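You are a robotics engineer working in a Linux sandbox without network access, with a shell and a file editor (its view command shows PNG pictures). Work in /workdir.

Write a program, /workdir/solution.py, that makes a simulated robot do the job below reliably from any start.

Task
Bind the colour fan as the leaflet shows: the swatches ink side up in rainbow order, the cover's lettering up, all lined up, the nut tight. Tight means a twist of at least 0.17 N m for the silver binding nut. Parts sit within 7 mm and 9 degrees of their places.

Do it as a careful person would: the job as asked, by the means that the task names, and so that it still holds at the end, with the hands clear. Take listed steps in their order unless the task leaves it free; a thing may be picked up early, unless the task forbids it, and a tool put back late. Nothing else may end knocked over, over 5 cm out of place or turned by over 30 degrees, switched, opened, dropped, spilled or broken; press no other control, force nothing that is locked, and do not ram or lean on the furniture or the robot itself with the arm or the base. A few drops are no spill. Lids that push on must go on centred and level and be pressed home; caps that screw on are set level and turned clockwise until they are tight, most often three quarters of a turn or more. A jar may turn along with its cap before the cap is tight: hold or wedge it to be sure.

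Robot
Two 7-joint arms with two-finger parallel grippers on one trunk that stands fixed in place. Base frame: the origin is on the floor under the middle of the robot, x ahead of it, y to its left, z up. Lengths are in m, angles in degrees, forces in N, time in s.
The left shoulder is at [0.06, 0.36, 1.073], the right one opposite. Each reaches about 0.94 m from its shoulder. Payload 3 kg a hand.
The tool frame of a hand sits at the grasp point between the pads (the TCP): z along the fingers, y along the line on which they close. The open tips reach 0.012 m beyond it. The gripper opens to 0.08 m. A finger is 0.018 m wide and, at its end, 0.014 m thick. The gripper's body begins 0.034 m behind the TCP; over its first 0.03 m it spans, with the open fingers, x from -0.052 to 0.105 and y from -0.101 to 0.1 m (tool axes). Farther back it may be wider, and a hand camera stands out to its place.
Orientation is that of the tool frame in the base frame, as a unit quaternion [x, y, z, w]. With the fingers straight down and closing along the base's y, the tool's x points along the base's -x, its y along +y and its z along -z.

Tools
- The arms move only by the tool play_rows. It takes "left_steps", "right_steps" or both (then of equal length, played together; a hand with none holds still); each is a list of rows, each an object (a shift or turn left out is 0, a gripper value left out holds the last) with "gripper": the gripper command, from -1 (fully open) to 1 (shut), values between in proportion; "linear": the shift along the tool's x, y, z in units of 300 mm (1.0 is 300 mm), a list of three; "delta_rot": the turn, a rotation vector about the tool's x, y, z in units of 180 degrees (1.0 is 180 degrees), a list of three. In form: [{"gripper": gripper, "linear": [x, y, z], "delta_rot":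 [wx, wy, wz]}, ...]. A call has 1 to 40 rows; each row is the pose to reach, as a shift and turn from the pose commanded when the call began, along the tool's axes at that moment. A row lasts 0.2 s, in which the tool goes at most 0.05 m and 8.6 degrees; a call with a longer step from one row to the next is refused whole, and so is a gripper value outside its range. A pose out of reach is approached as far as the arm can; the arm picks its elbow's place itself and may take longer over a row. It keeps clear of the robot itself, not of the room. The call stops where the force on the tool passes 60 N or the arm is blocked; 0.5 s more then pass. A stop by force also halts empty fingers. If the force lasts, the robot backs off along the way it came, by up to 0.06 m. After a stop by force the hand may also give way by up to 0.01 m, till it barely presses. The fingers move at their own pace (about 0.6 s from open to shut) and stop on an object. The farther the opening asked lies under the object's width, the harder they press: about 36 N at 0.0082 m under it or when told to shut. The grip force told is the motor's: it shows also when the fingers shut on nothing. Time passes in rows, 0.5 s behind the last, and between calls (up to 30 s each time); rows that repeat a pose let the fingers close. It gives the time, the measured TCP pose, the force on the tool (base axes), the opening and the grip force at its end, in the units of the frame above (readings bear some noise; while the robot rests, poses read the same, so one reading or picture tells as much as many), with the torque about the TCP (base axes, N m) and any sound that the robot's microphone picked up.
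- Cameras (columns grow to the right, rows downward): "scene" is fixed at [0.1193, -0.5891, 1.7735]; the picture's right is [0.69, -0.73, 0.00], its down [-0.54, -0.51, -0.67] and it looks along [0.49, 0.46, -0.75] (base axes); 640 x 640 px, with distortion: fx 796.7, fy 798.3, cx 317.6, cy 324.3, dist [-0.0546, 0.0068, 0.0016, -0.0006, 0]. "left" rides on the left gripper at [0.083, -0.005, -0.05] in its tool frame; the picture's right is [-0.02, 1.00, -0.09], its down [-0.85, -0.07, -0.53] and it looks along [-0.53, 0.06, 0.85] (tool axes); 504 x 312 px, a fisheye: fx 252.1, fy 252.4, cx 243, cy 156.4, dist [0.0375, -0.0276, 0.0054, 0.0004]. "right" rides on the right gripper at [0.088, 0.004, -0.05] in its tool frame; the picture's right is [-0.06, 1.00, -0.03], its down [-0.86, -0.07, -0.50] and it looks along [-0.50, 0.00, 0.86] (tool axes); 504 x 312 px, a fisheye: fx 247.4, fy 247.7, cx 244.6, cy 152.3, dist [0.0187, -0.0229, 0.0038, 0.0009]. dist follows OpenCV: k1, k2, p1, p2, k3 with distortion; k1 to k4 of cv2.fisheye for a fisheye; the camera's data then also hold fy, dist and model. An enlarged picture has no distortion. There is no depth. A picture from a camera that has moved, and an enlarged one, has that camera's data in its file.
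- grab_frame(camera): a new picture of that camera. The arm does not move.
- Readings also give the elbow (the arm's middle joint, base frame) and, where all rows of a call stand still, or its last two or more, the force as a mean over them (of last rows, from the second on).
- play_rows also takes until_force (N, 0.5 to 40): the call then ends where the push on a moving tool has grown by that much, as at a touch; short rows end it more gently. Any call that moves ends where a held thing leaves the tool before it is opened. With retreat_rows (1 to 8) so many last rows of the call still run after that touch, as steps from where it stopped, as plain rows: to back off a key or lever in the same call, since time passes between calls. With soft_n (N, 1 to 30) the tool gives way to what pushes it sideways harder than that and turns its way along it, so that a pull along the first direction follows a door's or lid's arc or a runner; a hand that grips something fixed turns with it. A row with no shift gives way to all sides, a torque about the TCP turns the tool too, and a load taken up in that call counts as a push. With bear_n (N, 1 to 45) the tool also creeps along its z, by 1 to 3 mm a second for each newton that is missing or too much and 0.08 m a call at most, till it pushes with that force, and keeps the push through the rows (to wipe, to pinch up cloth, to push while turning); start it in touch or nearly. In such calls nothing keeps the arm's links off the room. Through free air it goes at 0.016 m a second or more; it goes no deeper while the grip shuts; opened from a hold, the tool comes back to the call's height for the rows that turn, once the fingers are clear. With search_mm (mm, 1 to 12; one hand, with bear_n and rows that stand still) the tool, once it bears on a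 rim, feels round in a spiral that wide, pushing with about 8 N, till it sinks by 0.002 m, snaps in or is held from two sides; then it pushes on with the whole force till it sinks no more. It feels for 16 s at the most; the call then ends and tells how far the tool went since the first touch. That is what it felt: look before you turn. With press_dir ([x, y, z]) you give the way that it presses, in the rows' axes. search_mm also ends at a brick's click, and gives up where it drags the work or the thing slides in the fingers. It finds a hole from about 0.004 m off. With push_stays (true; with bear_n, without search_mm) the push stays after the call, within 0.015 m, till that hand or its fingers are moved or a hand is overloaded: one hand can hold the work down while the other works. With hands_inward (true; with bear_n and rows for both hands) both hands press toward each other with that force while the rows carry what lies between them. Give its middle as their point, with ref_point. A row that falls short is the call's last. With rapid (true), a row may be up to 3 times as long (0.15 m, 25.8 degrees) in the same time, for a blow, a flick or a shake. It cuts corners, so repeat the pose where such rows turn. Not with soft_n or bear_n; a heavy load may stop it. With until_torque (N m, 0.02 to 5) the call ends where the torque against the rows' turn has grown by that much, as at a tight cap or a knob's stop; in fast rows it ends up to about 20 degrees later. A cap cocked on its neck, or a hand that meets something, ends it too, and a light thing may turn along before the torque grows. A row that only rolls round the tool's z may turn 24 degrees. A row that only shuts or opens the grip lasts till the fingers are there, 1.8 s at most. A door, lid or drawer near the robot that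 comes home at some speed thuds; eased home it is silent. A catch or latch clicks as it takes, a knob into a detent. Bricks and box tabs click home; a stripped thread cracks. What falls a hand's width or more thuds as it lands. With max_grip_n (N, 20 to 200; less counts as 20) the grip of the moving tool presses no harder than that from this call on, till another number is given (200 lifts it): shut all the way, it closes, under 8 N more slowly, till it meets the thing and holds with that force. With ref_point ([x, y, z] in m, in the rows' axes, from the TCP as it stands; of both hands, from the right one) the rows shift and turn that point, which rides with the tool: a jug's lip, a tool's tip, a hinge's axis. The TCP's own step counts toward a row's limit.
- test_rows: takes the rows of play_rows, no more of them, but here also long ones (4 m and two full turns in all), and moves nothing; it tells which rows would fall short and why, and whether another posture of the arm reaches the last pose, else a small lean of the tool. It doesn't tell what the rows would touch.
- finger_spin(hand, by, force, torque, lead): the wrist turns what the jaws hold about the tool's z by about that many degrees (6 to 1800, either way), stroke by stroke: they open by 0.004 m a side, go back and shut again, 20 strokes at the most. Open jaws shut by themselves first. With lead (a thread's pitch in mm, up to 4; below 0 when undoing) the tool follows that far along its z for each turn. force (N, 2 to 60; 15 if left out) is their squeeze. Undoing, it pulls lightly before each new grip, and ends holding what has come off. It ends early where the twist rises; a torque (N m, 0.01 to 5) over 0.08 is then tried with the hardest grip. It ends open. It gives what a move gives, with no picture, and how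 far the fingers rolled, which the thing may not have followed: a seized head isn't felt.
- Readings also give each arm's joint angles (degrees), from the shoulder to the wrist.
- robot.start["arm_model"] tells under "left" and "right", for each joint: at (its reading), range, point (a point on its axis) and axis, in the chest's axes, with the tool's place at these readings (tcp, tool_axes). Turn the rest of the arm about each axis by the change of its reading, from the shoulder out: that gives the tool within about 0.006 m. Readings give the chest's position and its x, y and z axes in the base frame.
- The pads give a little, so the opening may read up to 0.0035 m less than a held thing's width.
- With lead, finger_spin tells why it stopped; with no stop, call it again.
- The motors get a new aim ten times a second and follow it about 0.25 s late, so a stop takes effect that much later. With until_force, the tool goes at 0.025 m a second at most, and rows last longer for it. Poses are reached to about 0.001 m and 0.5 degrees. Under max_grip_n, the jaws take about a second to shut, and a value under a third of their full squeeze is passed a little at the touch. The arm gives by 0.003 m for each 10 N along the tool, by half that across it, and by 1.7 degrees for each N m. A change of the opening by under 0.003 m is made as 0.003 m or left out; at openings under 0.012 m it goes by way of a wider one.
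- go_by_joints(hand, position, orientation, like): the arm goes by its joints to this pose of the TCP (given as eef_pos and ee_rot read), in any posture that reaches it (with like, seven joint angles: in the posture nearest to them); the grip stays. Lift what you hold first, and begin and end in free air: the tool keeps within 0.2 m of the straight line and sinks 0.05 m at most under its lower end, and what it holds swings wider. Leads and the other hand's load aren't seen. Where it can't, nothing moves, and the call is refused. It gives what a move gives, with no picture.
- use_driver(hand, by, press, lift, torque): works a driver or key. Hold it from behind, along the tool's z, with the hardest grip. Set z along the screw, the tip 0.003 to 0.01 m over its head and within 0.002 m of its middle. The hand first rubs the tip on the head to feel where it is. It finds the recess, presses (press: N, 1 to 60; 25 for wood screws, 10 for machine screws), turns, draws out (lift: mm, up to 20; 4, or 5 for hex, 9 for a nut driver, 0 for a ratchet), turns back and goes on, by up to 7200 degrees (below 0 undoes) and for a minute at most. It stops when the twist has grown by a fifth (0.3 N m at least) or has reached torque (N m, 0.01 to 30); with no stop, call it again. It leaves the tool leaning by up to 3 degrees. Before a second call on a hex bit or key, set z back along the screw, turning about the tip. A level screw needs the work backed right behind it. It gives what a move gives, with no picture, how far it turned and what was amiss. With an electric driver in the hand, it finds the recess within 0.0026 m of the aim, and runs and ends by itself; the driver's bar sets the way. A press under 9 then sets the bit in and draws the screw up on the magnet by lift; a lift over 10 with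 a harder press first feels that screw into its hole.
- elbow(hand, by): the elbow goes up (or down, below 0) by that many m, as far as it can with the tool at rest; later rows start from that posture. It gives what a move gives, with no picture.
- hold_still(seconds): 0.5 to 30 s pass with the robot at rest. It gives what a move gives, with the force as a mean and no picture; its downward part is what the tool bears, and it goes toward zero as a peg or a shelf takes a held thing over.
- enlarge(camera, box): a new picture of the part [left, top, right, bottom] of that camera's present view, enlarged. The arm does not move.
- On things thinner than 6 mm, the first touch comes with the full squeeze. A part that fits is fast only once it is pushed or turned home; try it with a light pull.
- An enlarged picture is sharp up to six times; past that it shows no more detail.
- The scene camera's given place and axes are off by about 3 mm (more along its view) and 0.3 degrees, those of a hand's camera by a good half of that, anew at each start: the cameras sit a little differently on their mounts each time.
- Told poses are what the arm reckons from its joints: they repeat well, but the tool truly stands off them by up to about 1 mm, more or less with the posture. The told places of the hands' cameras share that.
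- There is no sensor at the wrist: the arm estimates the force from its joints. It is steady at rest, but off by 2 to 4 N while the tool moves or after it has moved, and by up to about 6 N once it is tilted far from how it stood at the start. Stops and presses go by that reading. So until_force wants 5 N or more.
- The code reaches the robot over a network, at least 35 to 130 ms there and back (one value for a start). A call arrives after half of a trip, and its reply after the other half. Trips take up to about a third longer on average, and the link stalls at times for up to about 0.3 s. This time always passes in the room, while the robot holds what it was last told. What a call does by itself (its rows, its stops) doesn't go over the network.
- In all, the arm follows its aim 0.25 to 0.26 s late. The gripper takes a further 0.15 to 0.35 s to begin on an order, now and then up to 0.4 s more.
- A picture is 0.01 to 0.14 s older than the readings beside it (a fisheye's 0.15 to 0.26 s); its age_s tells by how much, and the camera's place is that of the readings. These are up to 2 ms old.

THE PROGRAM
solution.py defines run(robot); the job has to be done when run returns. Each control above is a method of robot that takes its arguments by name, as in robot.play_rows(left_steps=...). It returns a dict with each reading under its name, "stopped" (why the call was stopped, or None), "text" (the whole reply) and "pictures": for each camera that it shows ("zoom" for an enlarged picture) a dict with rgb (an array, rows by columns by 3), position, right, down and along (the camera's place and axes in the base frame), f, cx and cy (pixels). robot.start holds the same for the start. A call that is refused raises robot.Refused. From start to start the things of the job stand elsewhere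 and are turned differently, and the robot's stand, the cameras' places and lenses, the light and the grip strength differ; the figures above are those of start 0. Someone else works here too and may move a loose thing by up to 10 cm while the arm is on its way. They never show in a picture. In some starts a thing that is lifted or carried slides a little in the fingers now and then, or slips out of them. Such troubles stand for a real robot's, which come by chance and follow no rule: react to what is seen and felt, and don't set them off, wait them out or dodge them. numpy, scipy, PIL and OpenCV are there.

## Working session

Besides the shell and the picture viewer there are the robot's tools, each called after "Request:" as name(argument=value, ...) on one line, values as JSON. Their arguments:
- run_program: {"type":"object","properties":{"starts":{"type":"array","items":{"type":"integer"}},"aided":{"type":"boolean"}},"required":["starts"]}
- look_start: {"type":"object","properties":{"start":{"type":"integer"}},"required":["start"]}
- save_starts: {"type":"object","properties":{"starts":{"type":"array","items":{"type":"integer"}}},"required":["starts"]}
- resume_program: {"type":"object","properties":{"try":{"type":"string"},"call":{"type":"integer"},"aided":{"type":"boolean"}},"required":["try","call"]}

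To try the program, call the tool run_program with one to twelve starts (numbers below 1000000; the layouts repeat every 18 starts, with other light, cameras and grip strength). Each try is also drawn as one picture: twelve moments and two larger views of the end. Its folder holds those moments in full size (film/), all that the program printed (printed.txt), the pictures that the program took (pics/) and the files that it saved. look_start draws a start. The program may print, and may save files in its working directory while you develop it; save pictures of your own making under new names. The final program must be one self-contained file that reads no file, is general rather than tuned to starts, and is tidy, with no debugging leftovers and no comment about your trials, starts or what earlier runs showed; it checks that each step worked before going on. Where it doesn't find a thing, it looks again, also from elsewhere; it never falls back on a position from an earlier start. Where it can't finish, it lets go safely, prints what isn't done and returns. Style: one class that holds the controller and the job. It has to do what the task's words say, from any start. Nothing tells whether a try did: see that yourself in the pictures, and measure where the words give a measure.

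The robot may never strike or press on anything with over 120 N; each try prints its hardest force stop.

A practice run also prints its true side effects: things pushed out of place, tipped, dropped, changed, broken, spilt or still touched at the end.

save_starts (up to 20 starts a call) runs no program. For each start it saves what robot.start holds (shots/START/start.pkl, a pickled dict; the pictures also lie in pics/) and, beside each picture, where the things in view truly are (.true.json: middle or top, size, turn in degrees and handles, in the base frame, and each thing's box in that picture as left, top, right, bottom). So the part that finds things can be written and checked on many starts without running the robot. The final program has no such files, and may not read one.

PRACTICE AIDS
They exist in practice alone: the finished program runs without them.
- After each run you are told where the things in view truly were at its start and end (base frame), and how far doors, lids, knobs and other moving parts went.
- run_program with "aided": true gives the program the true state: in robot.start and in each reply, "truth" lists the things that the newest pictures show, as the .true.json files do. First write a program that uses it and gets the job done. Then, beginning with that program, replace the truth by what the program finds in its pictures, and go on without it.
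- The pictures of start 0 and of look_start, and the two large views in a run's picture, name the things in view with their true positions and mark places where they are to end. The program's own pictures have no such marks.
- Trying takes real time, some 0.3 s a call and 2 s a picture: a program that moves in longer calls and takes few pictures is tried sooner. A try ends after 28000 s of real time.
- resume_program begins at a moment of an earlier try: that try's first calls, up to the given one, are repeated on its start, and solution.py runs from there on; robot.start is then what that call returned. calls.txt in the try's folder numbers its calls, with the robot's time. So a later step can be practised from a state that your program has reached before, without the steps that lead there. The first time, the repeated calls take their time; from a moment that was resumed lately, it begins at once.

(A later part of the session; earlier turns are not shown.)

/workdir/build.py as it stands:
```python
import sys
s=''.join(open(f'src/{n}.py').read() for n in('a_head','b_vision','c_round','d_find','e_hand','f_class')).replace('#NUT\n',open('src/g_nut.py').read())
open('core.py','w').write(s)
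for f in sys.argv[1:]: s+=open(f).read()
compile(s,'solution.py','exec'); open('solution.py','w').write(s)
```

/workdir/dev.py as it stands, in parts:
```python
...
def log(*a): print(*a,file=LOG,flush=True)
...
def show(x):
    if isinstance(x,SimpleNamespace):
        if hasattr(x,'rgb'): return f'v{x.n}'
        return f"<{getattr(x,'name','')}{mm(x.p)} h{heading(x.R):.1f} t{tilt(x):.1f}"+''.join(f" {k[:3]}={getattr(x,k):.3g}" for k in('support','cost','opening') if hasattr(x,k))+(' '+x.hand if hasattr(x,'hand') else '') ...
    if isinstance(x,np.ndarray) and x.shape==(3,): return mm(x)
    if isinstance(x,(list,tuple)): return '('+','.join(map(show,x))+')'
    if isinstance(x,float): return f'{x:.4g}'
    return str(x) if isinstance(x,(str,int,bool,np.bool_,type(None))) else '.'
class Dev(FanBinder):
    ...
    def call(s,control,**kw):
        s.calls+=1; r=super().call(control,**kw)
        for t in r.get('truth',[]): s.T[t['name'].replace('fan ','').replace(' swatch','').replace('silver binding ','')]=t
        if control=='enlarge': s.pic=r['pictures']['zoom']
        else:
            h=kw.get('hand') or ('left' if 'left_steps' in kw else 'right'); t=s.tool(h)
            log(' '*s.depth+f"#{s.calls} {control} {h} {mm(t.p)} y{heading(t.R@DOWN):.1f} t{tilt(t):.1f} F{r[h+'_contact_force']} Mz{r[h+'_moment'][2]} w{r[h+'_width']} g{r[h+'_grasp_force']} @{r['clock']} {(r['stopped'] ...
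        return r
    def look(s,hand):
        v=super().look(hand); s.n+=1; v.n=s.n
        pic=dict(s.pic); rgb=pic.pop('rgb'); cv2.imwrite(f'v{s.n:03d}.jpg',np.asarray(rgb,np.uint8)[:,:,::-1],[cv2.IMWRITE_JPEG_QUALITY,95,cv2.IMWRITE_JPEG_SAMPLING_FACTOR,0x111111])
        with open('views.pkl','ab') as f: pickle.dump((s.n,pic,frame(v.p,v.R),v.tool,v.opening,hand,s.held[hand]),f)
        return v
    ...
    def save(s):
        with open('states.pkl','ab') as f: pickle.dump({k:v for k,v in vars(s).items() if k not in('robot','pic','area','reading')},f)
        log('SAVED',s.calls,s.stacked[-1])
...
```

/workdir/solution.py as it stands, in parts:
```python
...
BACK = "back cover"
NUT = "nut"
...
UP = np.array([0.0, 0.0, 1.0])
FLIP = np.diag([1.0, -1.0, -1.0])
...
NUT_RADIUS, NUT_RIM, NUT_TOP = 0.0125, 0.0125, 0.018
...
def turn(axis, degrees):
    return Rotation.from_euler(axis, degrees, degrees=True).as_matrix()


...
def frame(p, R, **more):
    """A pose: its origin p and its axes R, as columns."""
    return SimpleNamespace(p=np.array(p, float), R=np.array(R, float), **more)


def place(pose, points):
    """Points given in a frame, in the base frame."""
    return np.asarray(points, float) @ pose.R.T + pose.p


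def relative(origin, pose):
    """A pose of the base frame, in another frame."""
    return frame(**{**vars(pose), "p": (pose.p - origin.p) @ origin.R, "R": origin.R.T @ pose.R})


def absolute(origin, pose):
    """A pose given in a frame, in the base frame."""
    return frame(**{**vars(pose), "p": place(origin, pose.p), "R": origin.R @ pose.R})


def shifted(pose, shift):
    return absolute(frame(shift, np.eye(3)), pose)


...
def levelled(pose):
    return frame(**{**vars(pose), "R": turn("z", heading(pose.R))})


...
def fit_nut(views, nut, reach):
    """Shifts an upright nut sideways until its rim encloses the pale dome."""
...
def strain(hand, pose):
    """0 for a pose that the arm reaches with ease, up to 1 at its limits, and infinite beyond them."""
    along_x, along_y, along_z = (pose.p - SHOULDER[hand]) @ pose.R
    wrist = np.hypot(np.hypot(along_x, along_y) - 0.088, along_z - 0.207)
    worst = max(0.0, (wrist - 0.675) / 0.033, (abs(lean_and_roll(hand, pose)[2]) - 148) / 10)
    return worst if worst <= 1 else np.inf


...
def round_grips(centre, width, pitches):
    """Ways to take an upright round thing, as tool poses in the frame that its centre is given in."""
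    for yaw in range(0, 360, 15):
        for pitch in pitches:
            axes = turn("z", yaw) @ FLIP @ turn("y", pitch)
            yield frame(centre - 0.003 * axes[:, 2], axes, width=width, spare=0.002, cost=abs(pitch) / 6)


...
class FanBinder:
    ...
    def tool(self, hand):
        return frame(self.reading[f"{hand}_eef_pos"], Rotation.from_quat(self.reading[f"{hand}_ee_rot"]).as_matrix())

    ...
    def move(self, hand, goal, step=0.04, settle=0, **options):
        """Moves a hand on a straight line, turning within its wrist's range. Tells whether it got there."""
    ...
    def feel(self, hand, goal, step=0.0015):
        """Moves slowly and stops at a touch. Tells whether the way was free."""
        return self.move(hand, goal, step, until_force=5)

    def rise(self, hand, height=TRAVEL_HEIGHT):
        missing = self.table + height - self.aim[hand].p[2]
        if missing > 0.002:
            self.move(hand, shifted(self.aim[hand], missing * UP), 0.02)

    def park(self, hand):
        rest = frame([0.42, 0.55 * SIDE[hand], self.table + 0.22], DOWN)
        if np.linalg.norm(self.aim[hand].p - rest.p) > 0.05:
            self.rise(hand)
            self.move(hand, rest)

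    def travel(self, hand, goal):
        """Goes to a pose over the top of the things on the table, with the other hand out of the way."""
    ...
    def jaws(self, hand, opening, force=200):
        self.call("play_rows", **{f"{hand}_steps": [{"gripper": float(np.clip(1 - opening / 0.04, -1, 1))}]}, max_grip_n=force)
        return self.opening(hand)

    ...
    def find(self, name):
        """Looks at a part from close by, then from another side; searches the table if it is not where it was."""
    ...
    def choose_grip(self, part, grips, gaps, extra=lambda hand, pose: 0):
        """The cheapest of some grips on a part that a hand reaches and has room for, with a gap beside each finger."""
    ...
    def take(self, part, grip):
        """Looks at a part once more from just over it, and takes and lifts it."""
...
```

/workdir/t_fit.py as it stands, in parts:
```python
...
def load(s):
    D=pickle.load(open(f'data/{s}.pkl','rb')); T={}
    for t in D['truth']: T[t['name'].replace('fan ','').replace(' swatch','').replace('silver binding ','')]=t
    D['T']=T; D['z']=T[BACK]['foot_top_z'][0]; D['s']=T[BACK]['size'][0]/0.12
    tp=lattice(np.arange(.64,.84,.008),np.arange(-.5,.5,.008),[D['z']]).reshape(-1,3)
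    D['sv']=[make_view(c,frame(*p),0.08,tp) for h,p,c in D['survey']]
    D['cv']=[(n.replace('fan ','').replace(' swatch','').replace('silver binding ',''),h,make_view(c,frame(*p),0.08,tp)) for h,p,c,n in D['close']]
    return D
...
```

```bash
cd /workdir && cat src/b_vision.py src/c_round.py
```

```text
def turn(axis, degrees):
    return Rotation.from_euler(axis, degrees, degrees=True).as_matrix()


def heading(axes):
    """Direction of a frame's x axis, seen from above."""
    return float(np.degrees(np.arctan2(axes[1, 0], axes[0, 0])))


def wrap(degrees):
    return (degrees + 180.0) % 360.0 - 180.0


def angle_between(axes_a, axes_b):
    return float(np.degrees(Rotation.from_matrix(axes_a.T @ axes_b).magnitude()))


def unit(vectors):
    return vectors / np.maximum(np.linalg.norm(vectors, axis=-1, keepdims=True), 1e-12)


def frame(p, R, **more):
    """A pose: its origin p and its axes R, as columns."""
    return SimpleNamespace(p=np.array(p, float), R=np.array(R, float), **more)


def place(pose, points):
    """Points given in a frame, in the base frame."""
    return np.asarray(points, float) @ pose.R.T + pose.p


def relative(origin, pose):
    """A pose of the base frame, in another frame."""
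    return frame(**{**vars(pose), "p": (pose.p - origin.p) @ origin.R, "R": origin.R.T @ pose.R})


def absolute(origin, pose):
    """A pose given in a frame, in the base frame."""
    return frame(**{**vars(pose), "p": place(origin, pose.p), "R": origin.R @ pose.R})


def shifted(pose, shift):
    return absolute(frame(shift, np.eye(3)), pose)


def tilt(pose):
    """The angle between a frame's z axis and the vertical."""
    return float(np.degrees(np.arcsin(min(1.0, np.hypot(*pose.R[:2, 2])))))


def levelled(pose):
    return frame(**{**vars(pose), "R": turn("z", heading(pose.R))})


def lattice(xs, ys, zs):
    return np.stack(np.meshgrid(xs, ys, zs, indexing="ij"), -1).astype(float)


def ring(count):
    angles = np.arange(count) * 2 * np.pi / count
    return np.stack([np.cos(angles), np.sin(angles), np.zeros(count)], 1)


def project(view, points):
    """Pixels (column, row) at which a view shows points of the base frame."""
    x, y, z = np.moveaxis((points - view.p) @ view.R, -1, 0)
    if view.fisheye is None:
        gain = 1 / np.maximum(z, 1e-4)
    else:
        radius = np.maximum(np.hypot(x, y), 1e-9)
        theta = np.arctan2(radius, z)
        gain = theta * np.polyval([*view.fisheye[::-1], 1.0], theta ** 2) / radius
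    return np.stack([x * gain, y * gain], -1) * view.focal + view.centre


def sample(image, pixels):
    """Bilinear values of an image at pixels; zero outside of it."""
    grid = np.clip(pixels, -1e4, 1e4).astype(np.float32).reshape(-1, pixels.shape[-2], 2)
    values = cv2.remap(image, grid, None, cv2.INTER_LINEAR)
    return values.reshape(pixels.shape[:-1] + image.shape[2:])


def seen(view, image, points):
    return sample(image, project(view, points))


def hide(view, points):
    """Marks the part of a view that a body with these corners covers."""
    pixels = np.clip(project(view, points.reshape(-1, 3)), -2000, 2000)
    cv2.fillConvexPoly(view.clear, cv2.convexHull(pixels.astype(np.int32)), 0)


def make_view(picture, camera, tool, opening, table_points):
    """A hand camera's picture with its lens, its colour classes and the part that the hand leaves clear."""
    view = frame(camera.p, camera.R, tool=tool, opening=opening)
    view.focal = np.array([picture["f"], picture.get("fy", picture["f"])])
    view.centre = np.array([picture["cx"], picture["cy"]])
    view.fisheye = picture["dist"] if picture.get("model") == "fisheye" else None
    view.rgb = cv2.GaussianBlur(np.asarray(picture["rgb"], np.float32), (0, 0), 0.8)

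    view.clear = np.zeros(view.rgb.shape[:2], np.float32)
    view.clear[3:-3, 3:-3] = 1
    hide(view, place(tool, lattice([-0.03, 0.021], np.linspace(-0.1, 0.1, 9), [-0.045, -0.034])))
    for side in (-1, 1):
        hide(view, place(tool, lattice([-0.011, 0.011], side * (opening / 2 + np.array([-0.002, 0.016])), [-0.008, 0.014])))
        hide(view, place(tool, lattice([-0.013, 0.013], side * (opening / 2 + np.array([0.005, 0.027])), [-0.036, -0.005])))

    logs = np.log(view.rgb + 8)
    tint = np.dstack([logs[..., 0] - logs[..., 1], logs[..., 2] - logs[..., 1], logs.mean(-1)])
    table = seen(view, tint, table_points)[seen(view, view.clear, table_points) > 0.99]
    if len(table) < 30:
        table = tint[::6, ::6][view.clear[::6, ::6] > 0]
    table = table[::len(table) // 600 + 1]
    alike = np.linalg.norm(table[:, None, :2] - table[None, :, :2], axis=-1) < 0.04
    view.tint = tint - np.median(table[alike[alike.sum(1).argmax()]], axis=0)

    odds = {}
    for name, (a, b, along, across, light, light_spread) in COLOURS.items():
        ux, uy = (float(value) for value in unit(np.array([a, b])))
        da, db = view.tint[..., 0] - a, view.tint[..., 1] - b
        distance = (((da * ux + db * uy) / along) ** 2 + ((db * ux - da * uy) / across) ** 2
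                    + ((view.tint[..., 2] - light) / light_spread) ** 2)
        odds[name] = (1 + distance / 8) ** -5.5 / (along * across * light_spread)
    total = sum(odds.values())
    view.share = {name: value / total for name, value in odds.items()}
    paleness = 4 * (view.tint[..., 0] + view.tint[..., 1]) + 1.5 * np.maximum(view.tint[..., 2], 0)
    view.share["pale"] = (view.share["grey"] + view.share["table"]) * (view.tint[..., 2] > -0.7) * np.clip(paleness, 0, 1)
    return view


def plate_outline(with_hole):
    """Points around a plate's top face and their outward normals, at a scale of 1."""
    points, normals = [], []
    a, b = LENGTH / 2 - CORNER, WIDTH / 2 - CORNER
    for sign in (-1, 1):
        for x in np.linspace(-a, a, 44):
            points.append([x, sign * WIDTH / 2, 0])
            normals.append([0, sign, 0])
        for y in np.linspace(-b, b, 16):
            points.append([sign * LENGTH / 2, y, 0])
            normals.append([sign, 0, 0])
    for normal in ring(16):
        if abs(normal[0] * normal[1]) > 0.1:
            points.append(np.sign(normal) * [a, b, 0] + CORNER * normal)
            normals.append(normal)
    if with_hole:
        points.extend([HOLE_X, 0, 0] + HOLE_RADIUS * ring(24))
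        normals.extend(-ring(24))
    return np.array(points, float), np.array(normals, float)


def find_edges(view, paint, points, normals, reach):
    """Where a colour ends near points of an outline: pixels, directions across the edge, and weights."""
    pixels = project(view, points)
    along = project(view, points + 1e-4 * normals[1]) - pixels
    across = unit(np.stack([along[:, 1], -along[:, 0]], 1))
    across *= np.sign(np.sum(across * (project(view, points + 1e-4 * normals[0]) - pixels), 1))[:, None]
    span = np.maximum(2.5, reach * view.focal[0] / np.linalg.norm(points - view.p, axis=1))
    steps = np.arange(-np.ceil(span.max()) - 4, np.ceil(span.max()) + 4.1, 0.5)
    lines = pixels[:, None] + steps[:, None] * across[:, None]
    kernel = np.r_[np.ones(6), 0, -np.ones(6)][None] / 6
    drop = cv2.filter2D(sample(view.share[paint], lines), -1, kernel, borderType=cv2.BORDER_REPLICATE)
    drop *= cv2.erode(sample(view.clear, lines), np.ones((1, 9), np.uint8)) > 0.99
    best = np.argmax(drop * np.clip(1.5 - (steps / span[:, None]) ** 2, 0, 1.4), axis=1)
    rows = np.arange(len(points))
    slope = np.linalg.norm(np.gradient(sample(view.rgb, lines), axis=1), axis=-1)
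    offset = steps[best]
    for _ in range(3):
        pull = slope ** 3 * np.exp(-0.5 * ((steps - offset[:, None]) / 1.2) ** 2) + 1e-9
        offset = pull @ steps / pull.sum(1)
    return pixels + offset[:, None] * across, across, np.clip((drop[rows, best] - 0.3) / 0.4, 0, 1)


def fit_plate(views, plate, reaches=(0.008, 0.005, 0.003, 0.0015, 0.001), free_scale=False, with_hole=False):
    """Moves a plate until its outline lies on the edges in the views; its support tells how well it does."""
    outline, outward = plate_outline(with_hole)

    def moved(change):
        axes = plate.R @ Rotation.from_rotvec(change[3:6]).as_matrix()
        return frame(plate.p + change[:3], axes, name=plate.name, scale=plate.scale + change[6])

    def misses(change):
        pose = moved(change)
        return np.concatenate([np.sum((project(view, place(pose, local * pose.scale)) - pixels) * across, 1)
                               for view, local, pixels, across, _ in found]) + change[7]

    leeway = np.array([0.005, 0.005, 0.003, 0.1, 0.1, 0.1, 0.02 if free_scale else 1e-7, 0.3 if free_scale else 1e-4])
    for reach in reaches:
        found, visible = [], 0.0
        normals = outward @ plate.R.T, np.cross(UP, outward) @ plate.R.T
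        for view in views:
            facing = np.sum((view.p - place(plate, outline * plate.scale)) * normals[0], 1) > 0
            local = outline - np.outer(facing, UP) * THICKNESS[plate.name]
            points = place(plate, local * plate.scale)
            found.append((view, local, *find_edges(view, PAINT[plate.name], points, normals, reach)))
            visible += seen(view, view.clear, points).sum()
        trust = np.concatenate([item[-1] for item in found])
        slack = np.concatenate([np.full(len(outline), max(0.7, 0.3 * reach * view.focal[0] / np.linalg.norm(plate.p - view.p)))
                                for view in views])
        change = np.zeros(8)
        start = misses(change)
        slopes = np.stack([(misses(step) - start) / 1e-5 for step in 1e-5 * np.eye(8)], 1)
        for widen in (3, 2, 1, 1, 1):
            weights = trust / (1 + ((start + slopes @ change) / (widen * slack)) ** 2) / slack ** 2
            change = -np.linalg.solve((slopes.T * weights) @ slopes + np.diag(leeway ** -2.0), slopes.T @ (weights * start))
        hits = np.sum(trust * (np.abs(misses(change)) < 1.5))
        plate = moved(change)
    plate.support = float(hits / max(visible, 0.3 * len(outline)))
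    return plate




def round_outline(profile, axes=np.eye(3), above=-1.0):
    """The outline of a turned shape, given as (radius, height) pairs, without what lies under `above`."""
    def outline(view, base):
        points = base + np.concatenate([radius * ring(40) + height * UP for radius, height in profile]) @ axes.T
        hull = cv2.convexHull(project(view, points).astype(np.float32), returnPoints=False)[:, 0]
        corners = points[np.r_[hull, hull[0]]]
        way = np.r_[0, np.cumsum(np.linalg.norm(np.diff(project(view, corners), axis=0), axis=1))]
        points = np.stack([np.interp(np.arange(64) * way[-1] / 64, way, corners[:, k]) for k in range(3)], 1)
        keep = (points - base) @ axes[:, 2] > above
        return points[keep], unit(np.roll(points, -1, 0) - np.roll(points, 1, 0))[keep]
    return outline


def pad_outline(view, tcp):
    """Points on the edges of the hand's own black pads, and the directions of those edges."""
    edges = PAD_EDGES + [0, view.opening / 2, 0]
    edges = np.concatenate([edges, edges[:, ::-1] * [1, -1, 1]])
    points = np.linspace(edges[:, 0], edges[:, 1], 10).reshape(-1, 3)
    return tcp + points @ view.tool.R.T, np.tile(unit(edges[:, 1] - edges[:, 0]), (10, 1)) @ view.tool.R.T


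def edge_match(view, points, directions, shifts, blur, dark):
    """For each shift of an outline, how well edges of the picture run along it (0 to 1)."""
    smooth = cv2.GaussianBlur(np.log(view.rgb + 20), (0, 0), blur)
    pixels = project(view, points + shifts[:, None])
    gx, gy = (sample(cv2.Sobel(smooth, cv2.CV_32F, *order) * view.clear[..., None], pixels) * (blur + 1) / 8
              for order in ((1, 0), (0, 1)))
    tx, ty = unit(project(view, points + 1e-4 * directions) - project(view, points)).T[..., None]
    across = np.maximum(gy * tx - gx * ty, 0 if dark else -np.inf)
    edge = np.maximum(np.linalg.norm(across, axis=-1) - 1.5 * np.linalg.norm(gx * tx + gy * ty, axis=-1), 0)
    return (edge / (edge + 0.15)).mean(1)


def fit_shape(views, guess, outline, reach, dark=False):
    """Finds the place, within reach (x, y, z) of a guess, at which a shape's outline fits the views best."""
    best, reach = np.array(guess, float), np.array(reach, float)
    for step in (0.0008, 0.0003, 0.0001):
        shifts = lattice(*(np.arange(-round(r / step), round(r / step) + 1) * step for r in reach)).reshape(-1, 3)
        scores = np.zeros(len(shifts))
        for view in views:
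            blur = max(0.5, 0.4 * step * view.focal[0] / np.linalg.norm(best - view.p))
            scores += edge_match(view, *outline(view, best), shifts, float(blur), dark) / len(views)
        best = best + shifts[scores.argmax()]
        reach = np.minimum(reach, 1.5 * step)
    return frame(best, np.eye(3), support=float(scores.max()))
```

```bash
cd /workdir && cat src/d_find.py src/e_hand.py; ls runs | tail -20; ls runs/015_start0 | head -8; tail -5 runs/015_start0/calls.txt | cut -c1-300
```

```text
def overhead(views, kind, points):
    """The share of a colour class at points, as a mean over the views that show them."""
    pixels = [project(view, points) for view in views]
    total = sum(sample(view.share[kind] * view.clear, at) for view, at in zip(views, pixels))
    return total / np.maximum(sum(sample(view.clear, at) for view, at in zip(views, pixels)), 0.5)


def swatch_level(views, area):
    """The height at which the views agree best about where the swatches' colours are."""
    colours = [view.tint[..., :2] * (view.clear * sum(view.share[name] for name in ORDER[:-1]))[..., None] for view in views]

    def agreement(z):
        points = area[::2, ::2] * [1, 1, 0] + z * UP
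        maps = np.array([seen(view, image, points) for view, image in zip(views, colours)])
        return np.sum(maps.sum(0) ** 2) / np.sum(maps ** 2)
    return max(np.arange(*WORK_HEIGHTS, 0.004), key=agreement)


def face(plate, margin=0.0):
    """Points all over a plate's top face."""
    halves = np.array([LENGTH, WIDTH]) * plate.scale / 2 + margin
    return place(plate, lattice(*(np.linspace(-half, half, round(half / 0.002) + 1) for half in halves), [0]).reshape(-1, 3))


def beyond(plate, points):
    """How far points lie outside of a plate's outline."""
    return (np.abs((points - plate.p) @ plate.R)[..., :2] - np.array([LENGTH, WIDTH]) * plate.scale / 2).max(-1)


def showing(views, points, part=0.4):
    return [view for view in views if seen(view, view.clear, points).mean() > part]


def best_pattern(image, area, radius, yaws, pattern):
    """Where and how turned a map is highest on the first mask of a pattern and lowest on its second."""
    cells = lattice(*2 * [np.arange(-round(radius / CELL), round(radius / CELL) + 1) * CELL], [0])[:, :, 0]
    masks = (pattern(*np.moveaxis(cells @ turn("z", yaw), -1, 0)[:2]) for yaw in yaws)
    scores = np.array([cv2.filter2D(image, -1, on / on.sum() - off / off.sum(), borderType=cv2.BORDER_CONSTANT)
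                       for on, off in masks])
    best = np.unravel_index(scores.argmax(), scores.shape)
    return frame(area[best[1:]], turn("z", yaws[best[0]]), score=float(scores[best]))


def find_leaflet(views, area):
    """A frame on the leaflet's lower edge, with x pointing behind it."""
    def edge(x, y):
        return (np.abs(x - 0.009) < 0.009) & (np.abs(y) < 0.2), (np.abs(x + 0.007) < 0.007) & (np.abs(y) < 0.2)
    leaflet = best_pattern(overhead(views, "pale", area), area, 0.205, np.arange(-45, 46, 1.5), edge)
    return leaflet if leaflet.score > 0.15 else None


def find_plate(views, name, area, allowed, scale):
    """The plate of that name, if the views show it in the allowed cells of an area."""
    def rectangle(x, y):
        outside = np.maximum(np.abs(x) - LENGTH * scale / 2, np.abs(y) - WIDTH * scale / 2)
        return outside < 0, np.abs(outside - 0.006) < 0.004

    share = overhead(views, PAINT[name], area) * allowed
    for _ in range(4):
        spot = best_pattern(share, area, 0.08, np.arange(0, 180, 7.5), rectangle)
        plate = frame(spot.p, spot.R, name=name, scale=scale)
        near = showing(views, face(plate))
        if spot.score < 0.2 or not near:
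            break
        share[beyond(plate, area) < 0.004] = 0
        plate = fit_plate(near, plate, (0.012, 0.012, 0.008, 0.005, 0.003, 0.0015, 0.001))
        if plate.support > 0.4 and plate.R[2, 2] > 0.7 and overhead(near, PAINT[name], face(plate)).mean() > 0.4:
            plate = tell_ends(near, plate)
            if plate.name == name:
                return plate
    return None


def tell_ends(views, plate):
    """Turns a plate's frame toward its hole or post, and tells the two covers apart."""
    def hole(end):
        def rim(_, centre):
            return centre + HOLE_RADIUS * end.scale * ring(32) @ end.R.T, np.cross(UP, ring(32)) @ end.R.T
        return fit_shape(views, place(end, [HOLE_X * end.scale, 0, 0]), rim, (0.0016, 0.0008, 0)).support

    def lettering(end):
        strip = place(end, lattice(np.arange(-50, -15), np.arange(-4, 5), [0]) * 0.001 * end.scale)
        return np.mean([np.log((seen(view, view.rgb, strip)[..., 2].mean() + 8)
                               / (np.median(seen(view, view.rgb, face(end))[:, 2]) + 8)) for view in views])

    def brass(end):
        thread = [HOLE_X, 0, POST_TOP - THICKNESS[BACK]] + lattice([-2, 2], [-2, 2], np.arange(-11, 1)) * 0.001
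        return sum(overhead(views, kind, place(end, thread * end.scale)).mean() for kind in ("yellow", "orange", "wood"))

    views = showing(views, face(plate), 0.9) or views
    ends = [frame(plate.p, plate.R @ turn("z", yaw), name=plate.name, scale=plate.scale, support=plate.support)
            for yaw in (0, 180)]
    if PAINT[plate.name] != "brown":
        return max(ends, key=hole)
    lettered = max(map(lettering, ends)) > 0.25
    cover = max(ends, key=lettering if lettered else brass)
    cover.name = ORDER[-1] if lettered else BACK
    return cover


def fit_nut(views, nut, reach):
    """Shifts an upright nut sideways until its rim encloses the pale dome."""
    spots = nut.p + lattice(*2 * [np.arange(-reach, reach, 0.0004)], [0]).reshape(-1, 3) @ nut.R.T
    rims = [overhead(views, "pale", spots[:, None] + (size * NUT_RADIUS * ring(32) + NUT_RIM * UP) @ nut.R.T * nut.scale)
            for size in (0.75, 0.88, 1.02, 1.15)]
    scores = np.mean(rims[0] + rims[1] - rims[2] - rims[3], axis=1) / 2
    return frame(spots[scores.argmax()], nut.R, name=NUT, scale=nut.scale, support=float(scores.max()))


def find_nut(views, area, allowed, scale):
    """The nut, as a frame at the middle of its base, if it stands in the allowed cells of an area of the table."""
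    radii = np.linalg.norm(lattice(*2 * [np.arange(-9, 10) * CELL], [0])[:, :, 0], axis=-1)
    pale = cv2.filter2D(overhead(views, "pale", area + NUT_RIM * scale * UP), -1, (radii < 0.01) / np.sum(radii < 0.01))
    score = (pale - cv2.dilate(pale, np.uint8(np.abs(radii - 0.026) < 0.002))) * allowed
    nuts = {}
    while score.max() > 0.15:
        spot = area[np.unravel_index(score.argmax(), score.shape)]
        nut = fit_nut(views, frame(spot, np.eye(3), scale=scale), 0.005)
        if nut.support > 0.12:
            nuts[nut.support * score.max() ** 0.5] = nut
        score[np.linalg.norm(area - spot, axis=-1) < 0.02] = 0
    return nuts[max(nuts)] if nuts else None


def azimuth(hand, point):
    x, y, _ = point - SHOULDER[hand]
    return float(np.degrees(np.arctan2(y, x)))


def lean_and_roll(hand, pose):
    """A tool's lean as a rotation vector, its turn about the vertical, and that turn from the middle of the wrist's range."""
    lean = unit(np.cross(-UP, pose.R[:, 2])) * np.arctan2(np.hypot(*pose.R[:2, 2]), -pose.R[2, 2])
    middle = azimuth(hand, pose.p) - 45 * SIDE[hand]
    twist = wrap(heading(Rotation.from_rotvec(-lean).as_matrix() @ pose.R @ DOWN) - middle)
    return lean, middle + twist, twist


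def strain(hand, pose):
    """0 for a pose that the arm reaches with ease, up to 1 at its limits, and infinite beyond them."""
    along_x, along_y, along_z = (pose.p - SHOULDER[hand]) @ pose.R
    wrist = np.hypot(np.hypot(along_x, along_y) - 0.088, along_z - 0.207)
    worst = max(0.0, (wrist - 0.675) / 0.033, (abs(lean_and_roll(hand, pose)[2]) - 148) / 10)
    return worst if worst <= 1 else np.inf


def hand_boxes(opening):
    """The hand's parts in the tool frame: their ranges of x and of y, and how far they reach along z."""
    boxes = [(-0.026, 0.026, -0.103, 0.103, -0.031), (-0.054, 0.107, -0.021, 0.021, -0.041)]
    for half_width, inner, outer, reach in ((0.009, 0, 0.0145, TIP), (0.011, 0, 0.021, -0.006), (0.012, 0.01, 0.027, -0.015)):
        near, far = opening / 2 + inner, opening / 2 + outer
        boxes += [(-half_width, half_width, near, far, reach), (-half_width, half_width, -far, -near, reach)]
    return np.array(boxes)


def free_advance(pose, opening, obstacles, table, margin):
    """How far the hand could go on along its z until it meets an obstacle or the table; below 0 if it is past that."""
    x0, x1, y0, y1, reach = hand_boxes(opening).T
    x, y, z = ((obstacles - pose.p) @ pose.R).T[..., None]
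    under = (x > x0 - margin) & (x < x1 + margin) & (y > y0 - margin) & (y < y1 + margin)
    lowest = min(place(pose, np.stack([xs, ys, reach], 1))[:, 2].min() for xs in (x0, x1) for ys in (y0, y1))
    return float(np.min((z - reach)[under], initial=(table - lowest) / pose.R[2, 2]))


def can_thread(held, leeway=0.0):
    """Whether a plate lies in the hand with its hole in view and square enough to the fingers."""
    hole = place(held, [HOLE_X * held.scale, 0, 0])
    return held.R[0, 0] > 0.9 and tilt(held) < 7 and 0.032 - leeway < hole[0] < 0.07 + leeway


def plate_grips(plate):
    """Ways to take a plate by its long edges, as tool poses in its frame, each with a cost."""
    half = LENGTH * plate.scale / 2
    for along in np.linspace(0.004 - half, half - 0.004, 39):
        for yaw in (0, 180):
            for pitch in (0, -12, 12, -24, 24):
                axes = turn("z", yaw) @ FLIP @ turn("y", pitch)
                grip = frame([along, 0, -GRIP_DEPTH] - TIP * axes[:, 2], axes, width=WIDTH * plate.scale, spare=GRIP_DEPTH - 0.0012)
                direct = can_thread(relative(grip, frame([0, 0, 0], np.eye(3), scale=plate.scale)))
                grip.cost = (15 * abs(along + 0.008) + abs(pitch) / 15 + 300 * max(0, abs(along) + 0.012 - half)
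                             + (0 if direct else 3))
                yield grip


def round_grips(centre, width, pitches):
    """Ways to take an upright round thing, as tool poses in the frame that its centre is given in."""
    for yaw in range(0, 360, 15):
        for pitch in pitches:
            axes = turn("z", yaw) @ FLIP @ turn("y", pitch)
            yield frame(centre - 0.003 * axes[:, 2], axes, width=width, spare=0.002, cost=abs(pitch) / 6)


def plate_pushes(plate):
    """Ways to push a plate with shut fingers: off what it leans on sideways, else along itself."""
    sideways = abs(plate.R[2, 1]) > 0.07
    if sideways:
        side = np.sign(plate.R[2, 1])
        edges = [([along, side * WIDTH / 2, 0], -side * plate.R[:, 1]) for along in np.arange(-0.045, 0.046, 0.0075)]
    else:
        edges = [([side * LENGTH / 2, 0, 0], -side * plate.R[:, 0]) for side in (-1, 1)]
    for edge, inward in edges:
        way = unit(inward * [1, 1, 0])
        start = place(plate, np.array(edge) * plate.scale) - 0.015 * way + (TIP - GRIP_DEPTH) * UP
        for yaw in (0, 180):
            for pitch in (0, -15, 15):
                axes = turn("z", np.degrees(np.arctan2(way[1], way[0])) + yaw) @ FLIP @ turn("y", pitch)
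                yield frame(start, axes, width=0.0, spare=GRIP_DEPTH - 0.0012, way=way * (0.035 if sideways else 0.024),
                            cost=abs(pitch) / 15 + (40 * abs(edge[0]) if sideways else 0))
008_start118
008_start119
008_start120
008_start121
008_start122
008_start123
008_start124
008_start125
009_start0
010_start0
011_start0
012_start0
013_start0
014_start126
014_start127
014_start128
014_start129
014_start130
014_start131
015_start0
calls.txt
film
film.png
log.txt
pics
printed.txt
solution.py
states.pkl
324 424.4 s play_rows
325 425.3 s play_rows
326 426.1 s play_rows
327 426.2 s enlarge
328 430.9 s play_rows
```

View /workdir/start0/pics/000_scene.png

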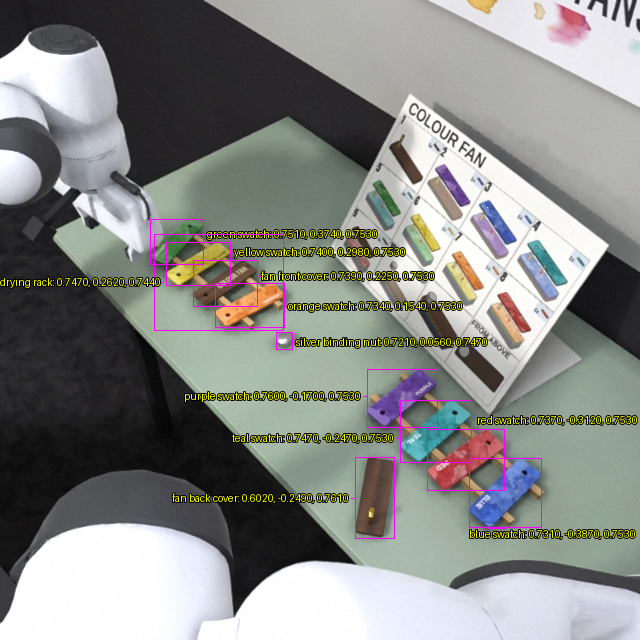

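```bash
cd /workdir && tail -42 runs/015_start0/log.txt | cut -c1-200; ls runs/015_start0 | tail -5; ls runs/015_start0/film; cat mont.py
```

```text
  find -> <front cover[739.4 225.3 755.2] h178.8 t0.5 sup=0.891> v74 true [0.74, 0.224, 0.753] 179.0 0
  choose_grip -> <[-9.1 0.0 4.0] h0.0 t0.0 cos=0.987 ope=0.0489 left> v74 
  TAKE <front cover[739.4 225.3 755.2] h178.8 t0.0 sup=0.891> <[-9.1 0.0 4.0] h0.0 t0.0 cos=0.987 ope=0.0489 left>
   #297 play_rows left [739.1 224.7 843.4] y-11.5 t0.3 F[0.3, -2.0, 0.0] Mz-0.1 w0.0503 g0.0 @395.4 
   #298 play_rows left [748.1 224.8 816.9] y-1.1 t0.4 F[0.1, -1.1, 1.4] Mz0.0 w0.0503 g0.1 @396.4 
   #299 play_rows left [748.1 224.6 794.8] y-1.3 t0.4 F[0.3, -0.9, 0.4] Mz0.14 w0.0503 g0.1 @397.8 
   #301 play_rows left [748.3 224.9 780.0] y-1.3 t0.5 F[0.2, -0.7, 0.6] Mz0.06 w0.0503 g0.0 @398.8 
   #302 play_rows left [748.5 224.8 759.5] y-1.3 t0.5 F[1.0, -1.9, 0.1] Mz0.01 w0.0503 g0.0 @401.6 
   #303 play_rows left [748.5 224.7 759.6] y-1.3 t0.3 F[0.9, -0.8, 1.8] Mz-0.02 w0.0403 g35.6 @402.8 
   #304 play_rows left [748.0 224.9 771.3] y-1.3 t0.3 F[1.1, -1.5, 0.7] Mz-0.11 w0.0403 g35.8 @404.1 
   #305 play_rows left [747.7 225.2 815.8] y-1.1 t0.3 F[0.0, -1.3, -0.6] Mz-0.09 w0.0403 g35.9 @405.3 
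  take -> left v75 
  check_load -> v76 v76 <front cover[9.5 -0.0 4.7] h-0.1 t0.4 sup=0.855>
 fetch -> left v76 
 THREAD left
  #307 play_rows left [639.2 -14.2 815.4] y-1.1 t0.1 F[0.7, -1.1, 0.3] Mz0.08 w0.0403 g35.6 @407.5 
  #308 play_rows left [639.1 -14.2 803.9] y-1.1 t0.1 F[0.3, -0.4, 1.2] Mz0.0 w0.0403 g35.8 @408.7 
  check_load -> v77 v77 <front cover[9.5 -0.0 4.6] h-0.1 t0.4 sup=0.873>
  #310 play_rows left [636.5 -97.4 802.8] y-1.1 t0.1 F[0.0, -1.0, 0.1] Mz-0.02 w0.0403 g36.1 @410.6 
  check_load -> v78 v78 <front cover[9.5 -0.0 4.6] h-0.0 t0.5 sup=0.918>
  sight_post -> [585.1 -54.0 783.2] v78 <red[629.6 -54.6 768.2] h178.3 t0.8 sup=0.919>[584.6 -53.2 768.3]
  #312 play_rows left [640.2 -55.2 803.4] y-1.1 t0.2 F[1.5, -2.2, 0.1] Mz-0.15 w0.0403 g36.0 @411.7 
  #313 play_rows left [640.0 -55.1 798.6] y-1.1 t0.1 F[1.8, -0.2, 0.5] Mz-0.16 w0.0403 g36.3 @412.4 
  #314 play_rows left [639.4 -55.3 793.4] y-1.1 t0.1 F[0.7, -1.7, 1.5] Mz-0.16 w0.0403 g35.9 @413.8 
  check_load -> v79 v79 <front cover[9.5 -0.0 4.6] h-0.1 t0.4 sup=0.863>
  #316 play_rows left [640.5 -54.4 798.5] y-1.1 t0.1 F[1.9, -2.0, 0.3] Mz-0.17 w0.0403 g36.2 @414.7 
  #317 play_rows left [640.1 -55.0 793.4] y-1.1 t0.1 F[0.9, -1.4, 0.6] Mz-0.12 w0.0403 g36.0 @416.1 
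  check_load -> v80 v80 <front cover[9.5 -0.0 4.6] h-0.1 t0.4 sup=0.887>
  #319 play_rows left [639.6 -54.8 784.4] y-1.1 t0.1 F[0.3, -1.1, 2.2] Mz-0.08 w0.0403 g35.6 @418.8 
  check_load -> v81 v81 <front cover[9.5 0.0 4.6] h-0.1 t0.6 sup=0.73>
  #321 play_rows left [639.9 -55.3 779.3] y-1.1 t0.0 F[-1.0, 0.0, 6.1] Mz-0.16 w0.0403 g35.8 @420.4 
 #322 play_rows left [639.9 -55.3 779.3] y-1.1 t0.1 F[0.8, -1.1, 1.5] Mz-0.13 w0.0503 g0.1 @422.0 
 #323 play_rows left [639.8 -55.1 791.1] y-1.1 t0.1 F[0.5, -2.2, -1.0] Mz-0.14 w0.0503 g0.0 @423.4 
 #324 play_rows left [640.1 -55.0 815.7] y-1.1 t0.1 F[1.9, -2.4, -1.7] Mz-0.18 w0.0503 g0.0 @424.4 
 #325 play_rows left [639.6 -54.4 847.1] y-1.1 t0.1 F[1.2, -1.3, 0.3] Mz-0.06 w0.0503 g0.1 @425.3 
 #326 play_rows left [639.7 -54.6 847.2] y-1.1 t0.1 F[1.3, -0.9, 0.5] Mz-0.06 w0.0503 g0.0 @426.1 
SAVED 327 front cover
SAVED 327 front cover
#328 play_rows left [421.0 549.7 955.7] y-0.1 t0.3 F[1.6, -1.1, -0.2] Mz-0.08 w0.0503 g0.0 @430.9 
SAVED 328 front cover
SAVED 328 front cover
END 430.9 386 12 ['back cover', 'purple', 'blue', 'teal', 'green', 'yellow', 'orange', 'red', 'front cover']
v079.jpg
v080.jpg
v081.jpg
v082.jpg
views.pkl
00_0s.png
01_25s.png
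02_48s.png
03_64s.png
04_93s.png
05_119s.png
06_150s.png
07_191s.png
08_239s.png
09_282s.png
10_351s.png
11_431s.png
import sys,cv2,numpy as np
def mont(ims,cols=3,size=504,labels=None):
    out=[]
    for i,im in enumerate(ims):
        s=size/max(im.shape[:2]); im=cv2.resize(im,None,fx=s,fy=s,interpolation=cv2.INTER_AREA if s<1 else cv2.INTER_CUBIC)
        if im.ndim==2: im=np.dstack([im]*3)
        c=np.zeros((size,size,3),np.uint8); c[:im.shape[0],:im.shape[1]]=im[:size,:size]
        if labels: cv2.putText(c,str(labels[i]),(4,14),0,0.45,(0,0,0),3); cv2.putText(c,str(labels[i]),(4,14),0,0.45,(0,255,255),1)
        out.append(c)
    while len(out)%cols: out.append(np.zeros((size,size,3),np.uint8))
    return np.vstack([np.hstack(out[i:i+cols]) for i in range(0,len(out),cols)])
if __name__=='__main__':
    cols,size=int(sys.argv[1]),int(sys.argv[2]); fs=sys.argv[3:]
    cv2.imwrite('view/m.png',mont([cv2.imread(f) for f in fs],cols,size,[f.split('/')[-1] for f in fs]))
```

View /workdir/runs/015_start0/film.png

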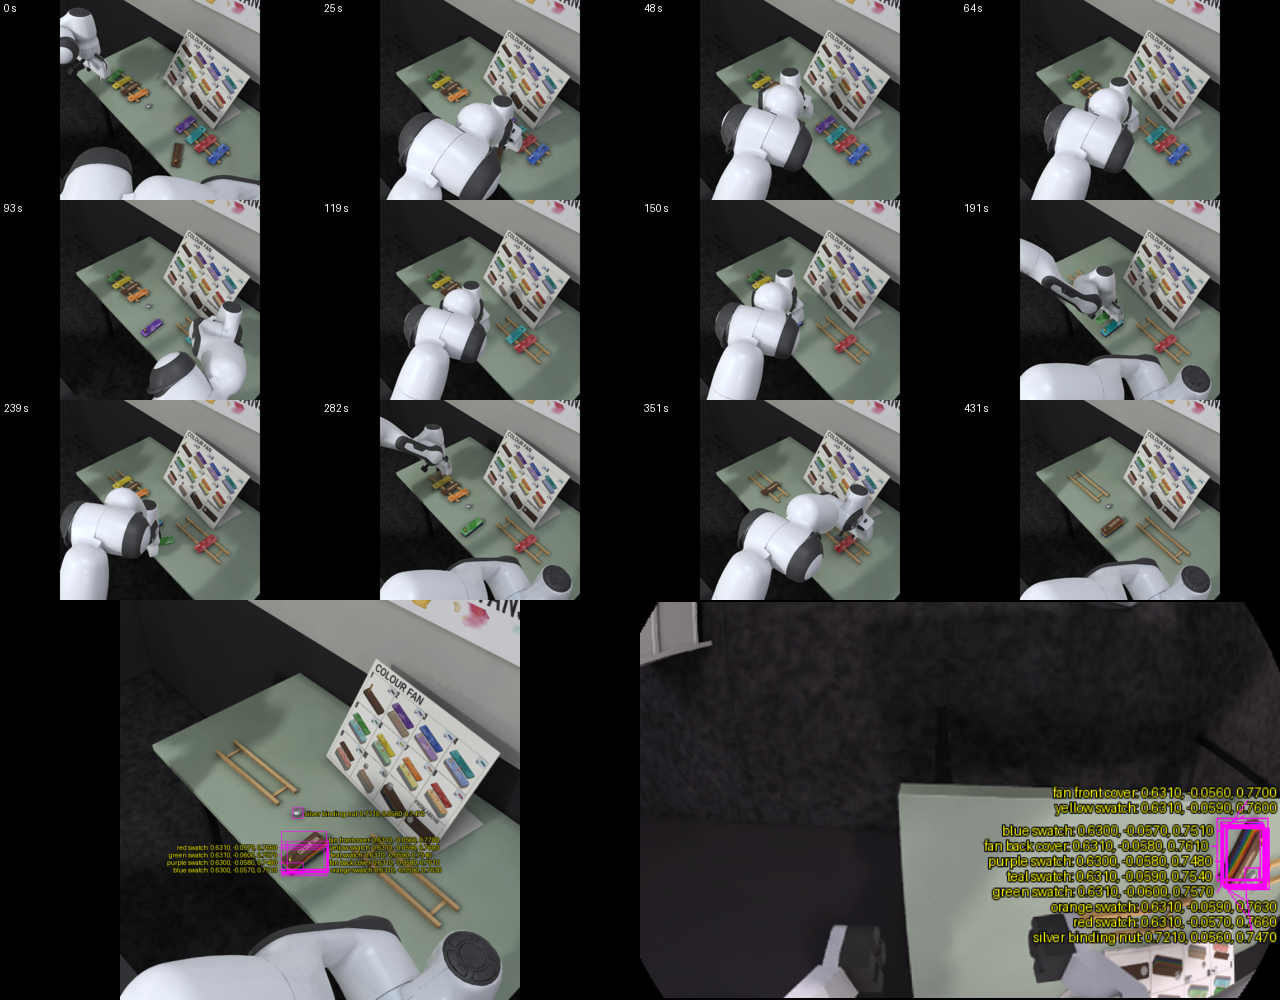

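```bash
cd /workdir && cat > mkresume.py <<'EOF'
"""python3 mkresume.py RUN CALL exp.py : builds solution.py that continues from a saved controller state"""
import sys,pickle,zlib,base64,subprocess
run,call,exp=sys.argv[1],int(sys.argv[2]),sys.argv[3]
st=None
with open(f'runs/{run}/states.pkl','rb') as f:
    while True:
        try: d=pickle.load(f)
        except EOFError: break
        if d['calls']==call: st=d
assert st
b=base64.b64encode(zlib.compress(pickle.dumps(st))).decode()
open('_res.py','w').write(f'''
import zlib,base64
STATE="{b}"
{open(exp).read()}
def run(robot):
    t=time.time(); d=Dev(robot); vars(d).update(pickle.loads(zlib.decompress(base64.b64decode(STATE)))); d.area[...,2]=d.table; d.depth=0
    try: experiment(d)
    except Exception: log('CRASH',traceback.format_exc())
    d.save()
    log('END',d.reading['clock'],round(time.time()-t))
''')
subprocess.run(['python3','build.py','dev.py','_res.py'],check=True)
EOF
cat > x1.py <<'EOF'
def truth(s,*names):
    s.call('grab_frame',camera='scene')
    for n in names or (BACK,'purple','yellow','red','front cover',NUT):
        t=s.T.get(n); log('TRUE',n,t and (t['centre'],t['yaw'],t['tilt'],t.get('foot_top_z')))
def experiment(s):
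    top=levelled(s.find('front cover')); truth(s)
    hand='right'
    # square
    s.jaws(hand,0.07)
    low=frame([*place(top,[-0.02,0,0])[:2],s.table+0.0145],top.R@turn('z',180)@FLIP)
    low2=frame(low.p,top.R@FLIP)
    log('strain',strain(hand,low),strain(hand,low2),strain('left',low),strain('left',low2))
    low=low2
    s.travel(hand,shifted(low,0.04*UP))
    s.feel(hand,shifted(low,0.016*UP),0.003); s.jaws(hand,0.03); s.look(hand); s.jaws(hand,0.07)
    s.feel(hand,low,0.003); s.jaws(hand,0.03); s.look(hand); s.jaws(hand,0.06)
    s.move(hand,shifted(low,0.012*UP),0.004); s.jaws(hand,0.03); s.jaws(hand,0.06)
    s.rise(hand); s.park(hand); truth(s)
    s.save()
    nut=s.find(NUT)
    grip=s.choose_grip(nut,round_grips(np.array([0,0,0.0115]),2*NUT_RADIUS*s.scale,(0,-12,12,-24,24)),(0.008,))
    hand=s.take(nut,grip)
    v=s.look(hand); log('held',show(s.held[hand])); 
    n=fit_nut([v],absolute(v.tool,s.held[hand]),0.005); log('fit',show(relative(v.tool,n)))
    log('TRUE nut',s.T[NUT],show(s.tool(hand)))
    s.save()
EOF
python3 mkresume.py 015_start0 328 x1.py && ls -la solution.py
```

```text
-rw-r--r-- 1 agent agent 80680 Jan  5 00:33 solution.py
```

Request:
resume_program(try="015_start0", call=328, aided=true)

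```text
start 0: the program ran to its end; ended at 435 s after 3 calls; force stops 0; side effects: none; picture: runs/016_start0/film.png
truly, at the start (base frame, m): fan back cover middle [0.602, -0.249, 0.761], turned 33.0 degrees; purple swatch middle [0.76, -0.17, 0.753], turned -4.0 degrees; blue swatch middle [0.731, -0.387, 0.753], turned 177.0 degrees; teal swatch middle [0.747, -0.247, 0.753], turned 177.0 degrees; green swatch middle [0.751, 0.374, 0.753], turned -164.0 degrees; yellow swatch middle [0.74, 0.298, 0.753], turned -3.0 degrees; orange swatch middle [0.734, 0.154, 0.753], turned -11.0 degrees; red swatch middle [0.737, -0.312, 0.753], turned 170.0 degrees; fan front cover middle [0.739, 0.225, 0.753], turned -1.0 degrees; silver binding nut middle [0.721, 0.056, 0.747], turned -83.0 degrees; drying rack middle [0.747, 0.262, 0.744], turned -93.0 degrees
truly, at the end (base frame, m): fan back cover middle [0.631, -0.058, 0.761], turned -3.0 degrees; purple swatch middle [0.63, -0.058, 0.748], turned -3.0 degrees; blue swatch middle [0.63, -0.057, 0.751], turned -3.0 degrees; teal swatch middle [0.631, -0.059, 0.754], turned -5.0 degrees; green swatch middle [0.631, -0.06, 0.757], turned -5.0 degrees; yellow swatch middle [0.631, -0.059, 0.76], turned -4.0 degrees; orange swatch middle [0.631, -0.059, 0.763], turned -4.0 degrees; red swatch middle [0.631, -0.057, 0.766], turned -2.0 degrees; fan front cover middle [0.631, -0.056, 0.77], turned -1.0 degrees; silver binding nut middle [0.721, 0.056, 0.747], turned -83.0 degrees; drying rack middle [0.749, -0.279, 0.744], turned -96.0 degrees; colour fan leaflet middle [0.988, -0.092, 0.881], turned -103.0 degrees; drying rack middle [0.748, 0.26, 0.744], turned -93.0 degrees
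```

```bash
cd /workdir && cat runs/016_start0/log.txt | cut -c1-260; cat runs/016_start0/calls.txt | tail -3
```

```text
 #329 play_rows right [629.6 -54.9 842.3] y28.2 t0.3 F[0.0, -0.8, -0.1] Mz-0.15 w0.0503 g0.2 @434.7 
 note -> (front cover) v83 
find -> <front cover[630.0 -57.1 775.0] h178.6 t1.3 sup=0.861> v83 true [0.631, -0.056, 0.77] 179.0 0
CRASH Traceback (most recent call last):
  File "solution.py", line 1161, in run
    try: experiment(d)
         ~~~~~~~~~~^^^
  File "solution.py", line 1137, in experiment
    top=levelled(s.find('front cover')); truth(s)
                                         ~~~~~^^^
  File "solution.py", line 1133, in truth
    s.call('grab_frame',camera='scene')
    ~~~~~~^^^^^^^^^^^^^^^^^^^^^^^^^^^^^
  File "solution.py", line 1089, in call
    log(' '*s.depth+f"#{s.calls} {control} {h} {mm(t.p)} y{heading(t.R@DOWN):.1f} t{tilt(t):.1f} F{r[h+'_contact_force']} Mz{r[h+'_moment'][2]} w{r[h+'_width']} g{r[h+'_grasp_force']} @{r['clock']} {(r['stopped'] or '')[:110]}"+(' TEXT '+' / '.join(l for l in 
                                                                                                   ~^^^^^^^^^^^^^^^^^^^^
KeyError: 'right_contact_force'

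SAVED 331 front cover
END 434.7 4
329 434.7 s play_rows
330 434.8 s enlarge
331 435.0 s grab_frame
```

```bash
cd /workdir && sed -i "s/        if control=='enlarge': s.pic=r\['pictures'\]\['zoom'\]/        if control=='enlarge': s.pic=r['pictures']['zoom']\n        elif 'left_eef_pos' not in r: pass/" dev.py && python3 mkresume.py 015_start0 328 x1.py
```

```text
(no output)
```

Request:
resume_program(try="015_start0", call=328, aided=true)

```text
start 0: the program ran to its end; ended at 509 s after 54 calls; force stops 0; side effects: sf nut is still touched; picture: runs/017_start0/film.png
truly, at the start (base frame, m): fan back cover middle [0.602, -0.249, 0.761], turned 33.0 degrees; purple swatch middle [0.76, -0.17, 0.753], turned -4.0 degrees; blue swatch middle [0.731, -0.387, 0.753], turned 177.0 degrees; teal swatch middle [0.747, -0.247, 0.753], turned 177.0 degrees; green swatch middle [0.751, 0.374, 0.753], turned -164.0 degrees; yellow swatch middle [0.74, 0.298, 0.753], turned -3.0 degrees; orange swatch middle [0.734, 0.154, 0.753], turned -11.0 degrees; red swatch middle [0.737, -0.312, 0.753], turned 170.0 degrees; fan front cover middle [0.739, 0.225, 0.753], turned -1.0 degrees; silver binding nut middle [0.721, 0.056, 0.747], turned -83.0 degrees; drying rack middle [0.747, 0.262, 0.744], turned -93.0 degrees
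truly, at the end (base frame, m): fan back cover middle [0.631, -0.057, 0.761], turned -3.0 degrees; purple swatch middle [0.63, -0.057, 0.748], turned -3.0 degrees; blue swatch middle [0.63, -0.057, 0.751], turned -3.0 degrees; teal swatch middle [0.63, -0.057, 0.754], turned -3.0 degrees; green swatch middle [0.63, -0.057, 0.757], turned -2.0 degrees; yellow swatch middle [0.63, -0.057, 0.76], turned -2.0 degrees; orange swatch middle [0.631, -0.057, 0.763], turned -2.0 degrees; red swatch middle [0.63, -0.057, 0.766], turned -2.0 degrees; fan front cover middle [0.63, -0.057, 0.77], turned -2.0 degrees; silver binding nut middle [0.72, 0.057, 0.811], turned -83.0 degrees; drying rack middle [0.748, 0.26, 0.744], turned -93.0 degrees; colour fan leaflet middle [0.988, -0.092, 0.881], turned -103.0 degrees; drying rack middle [0.749, -0.279, 0.744], turned -96.0 degrees
```

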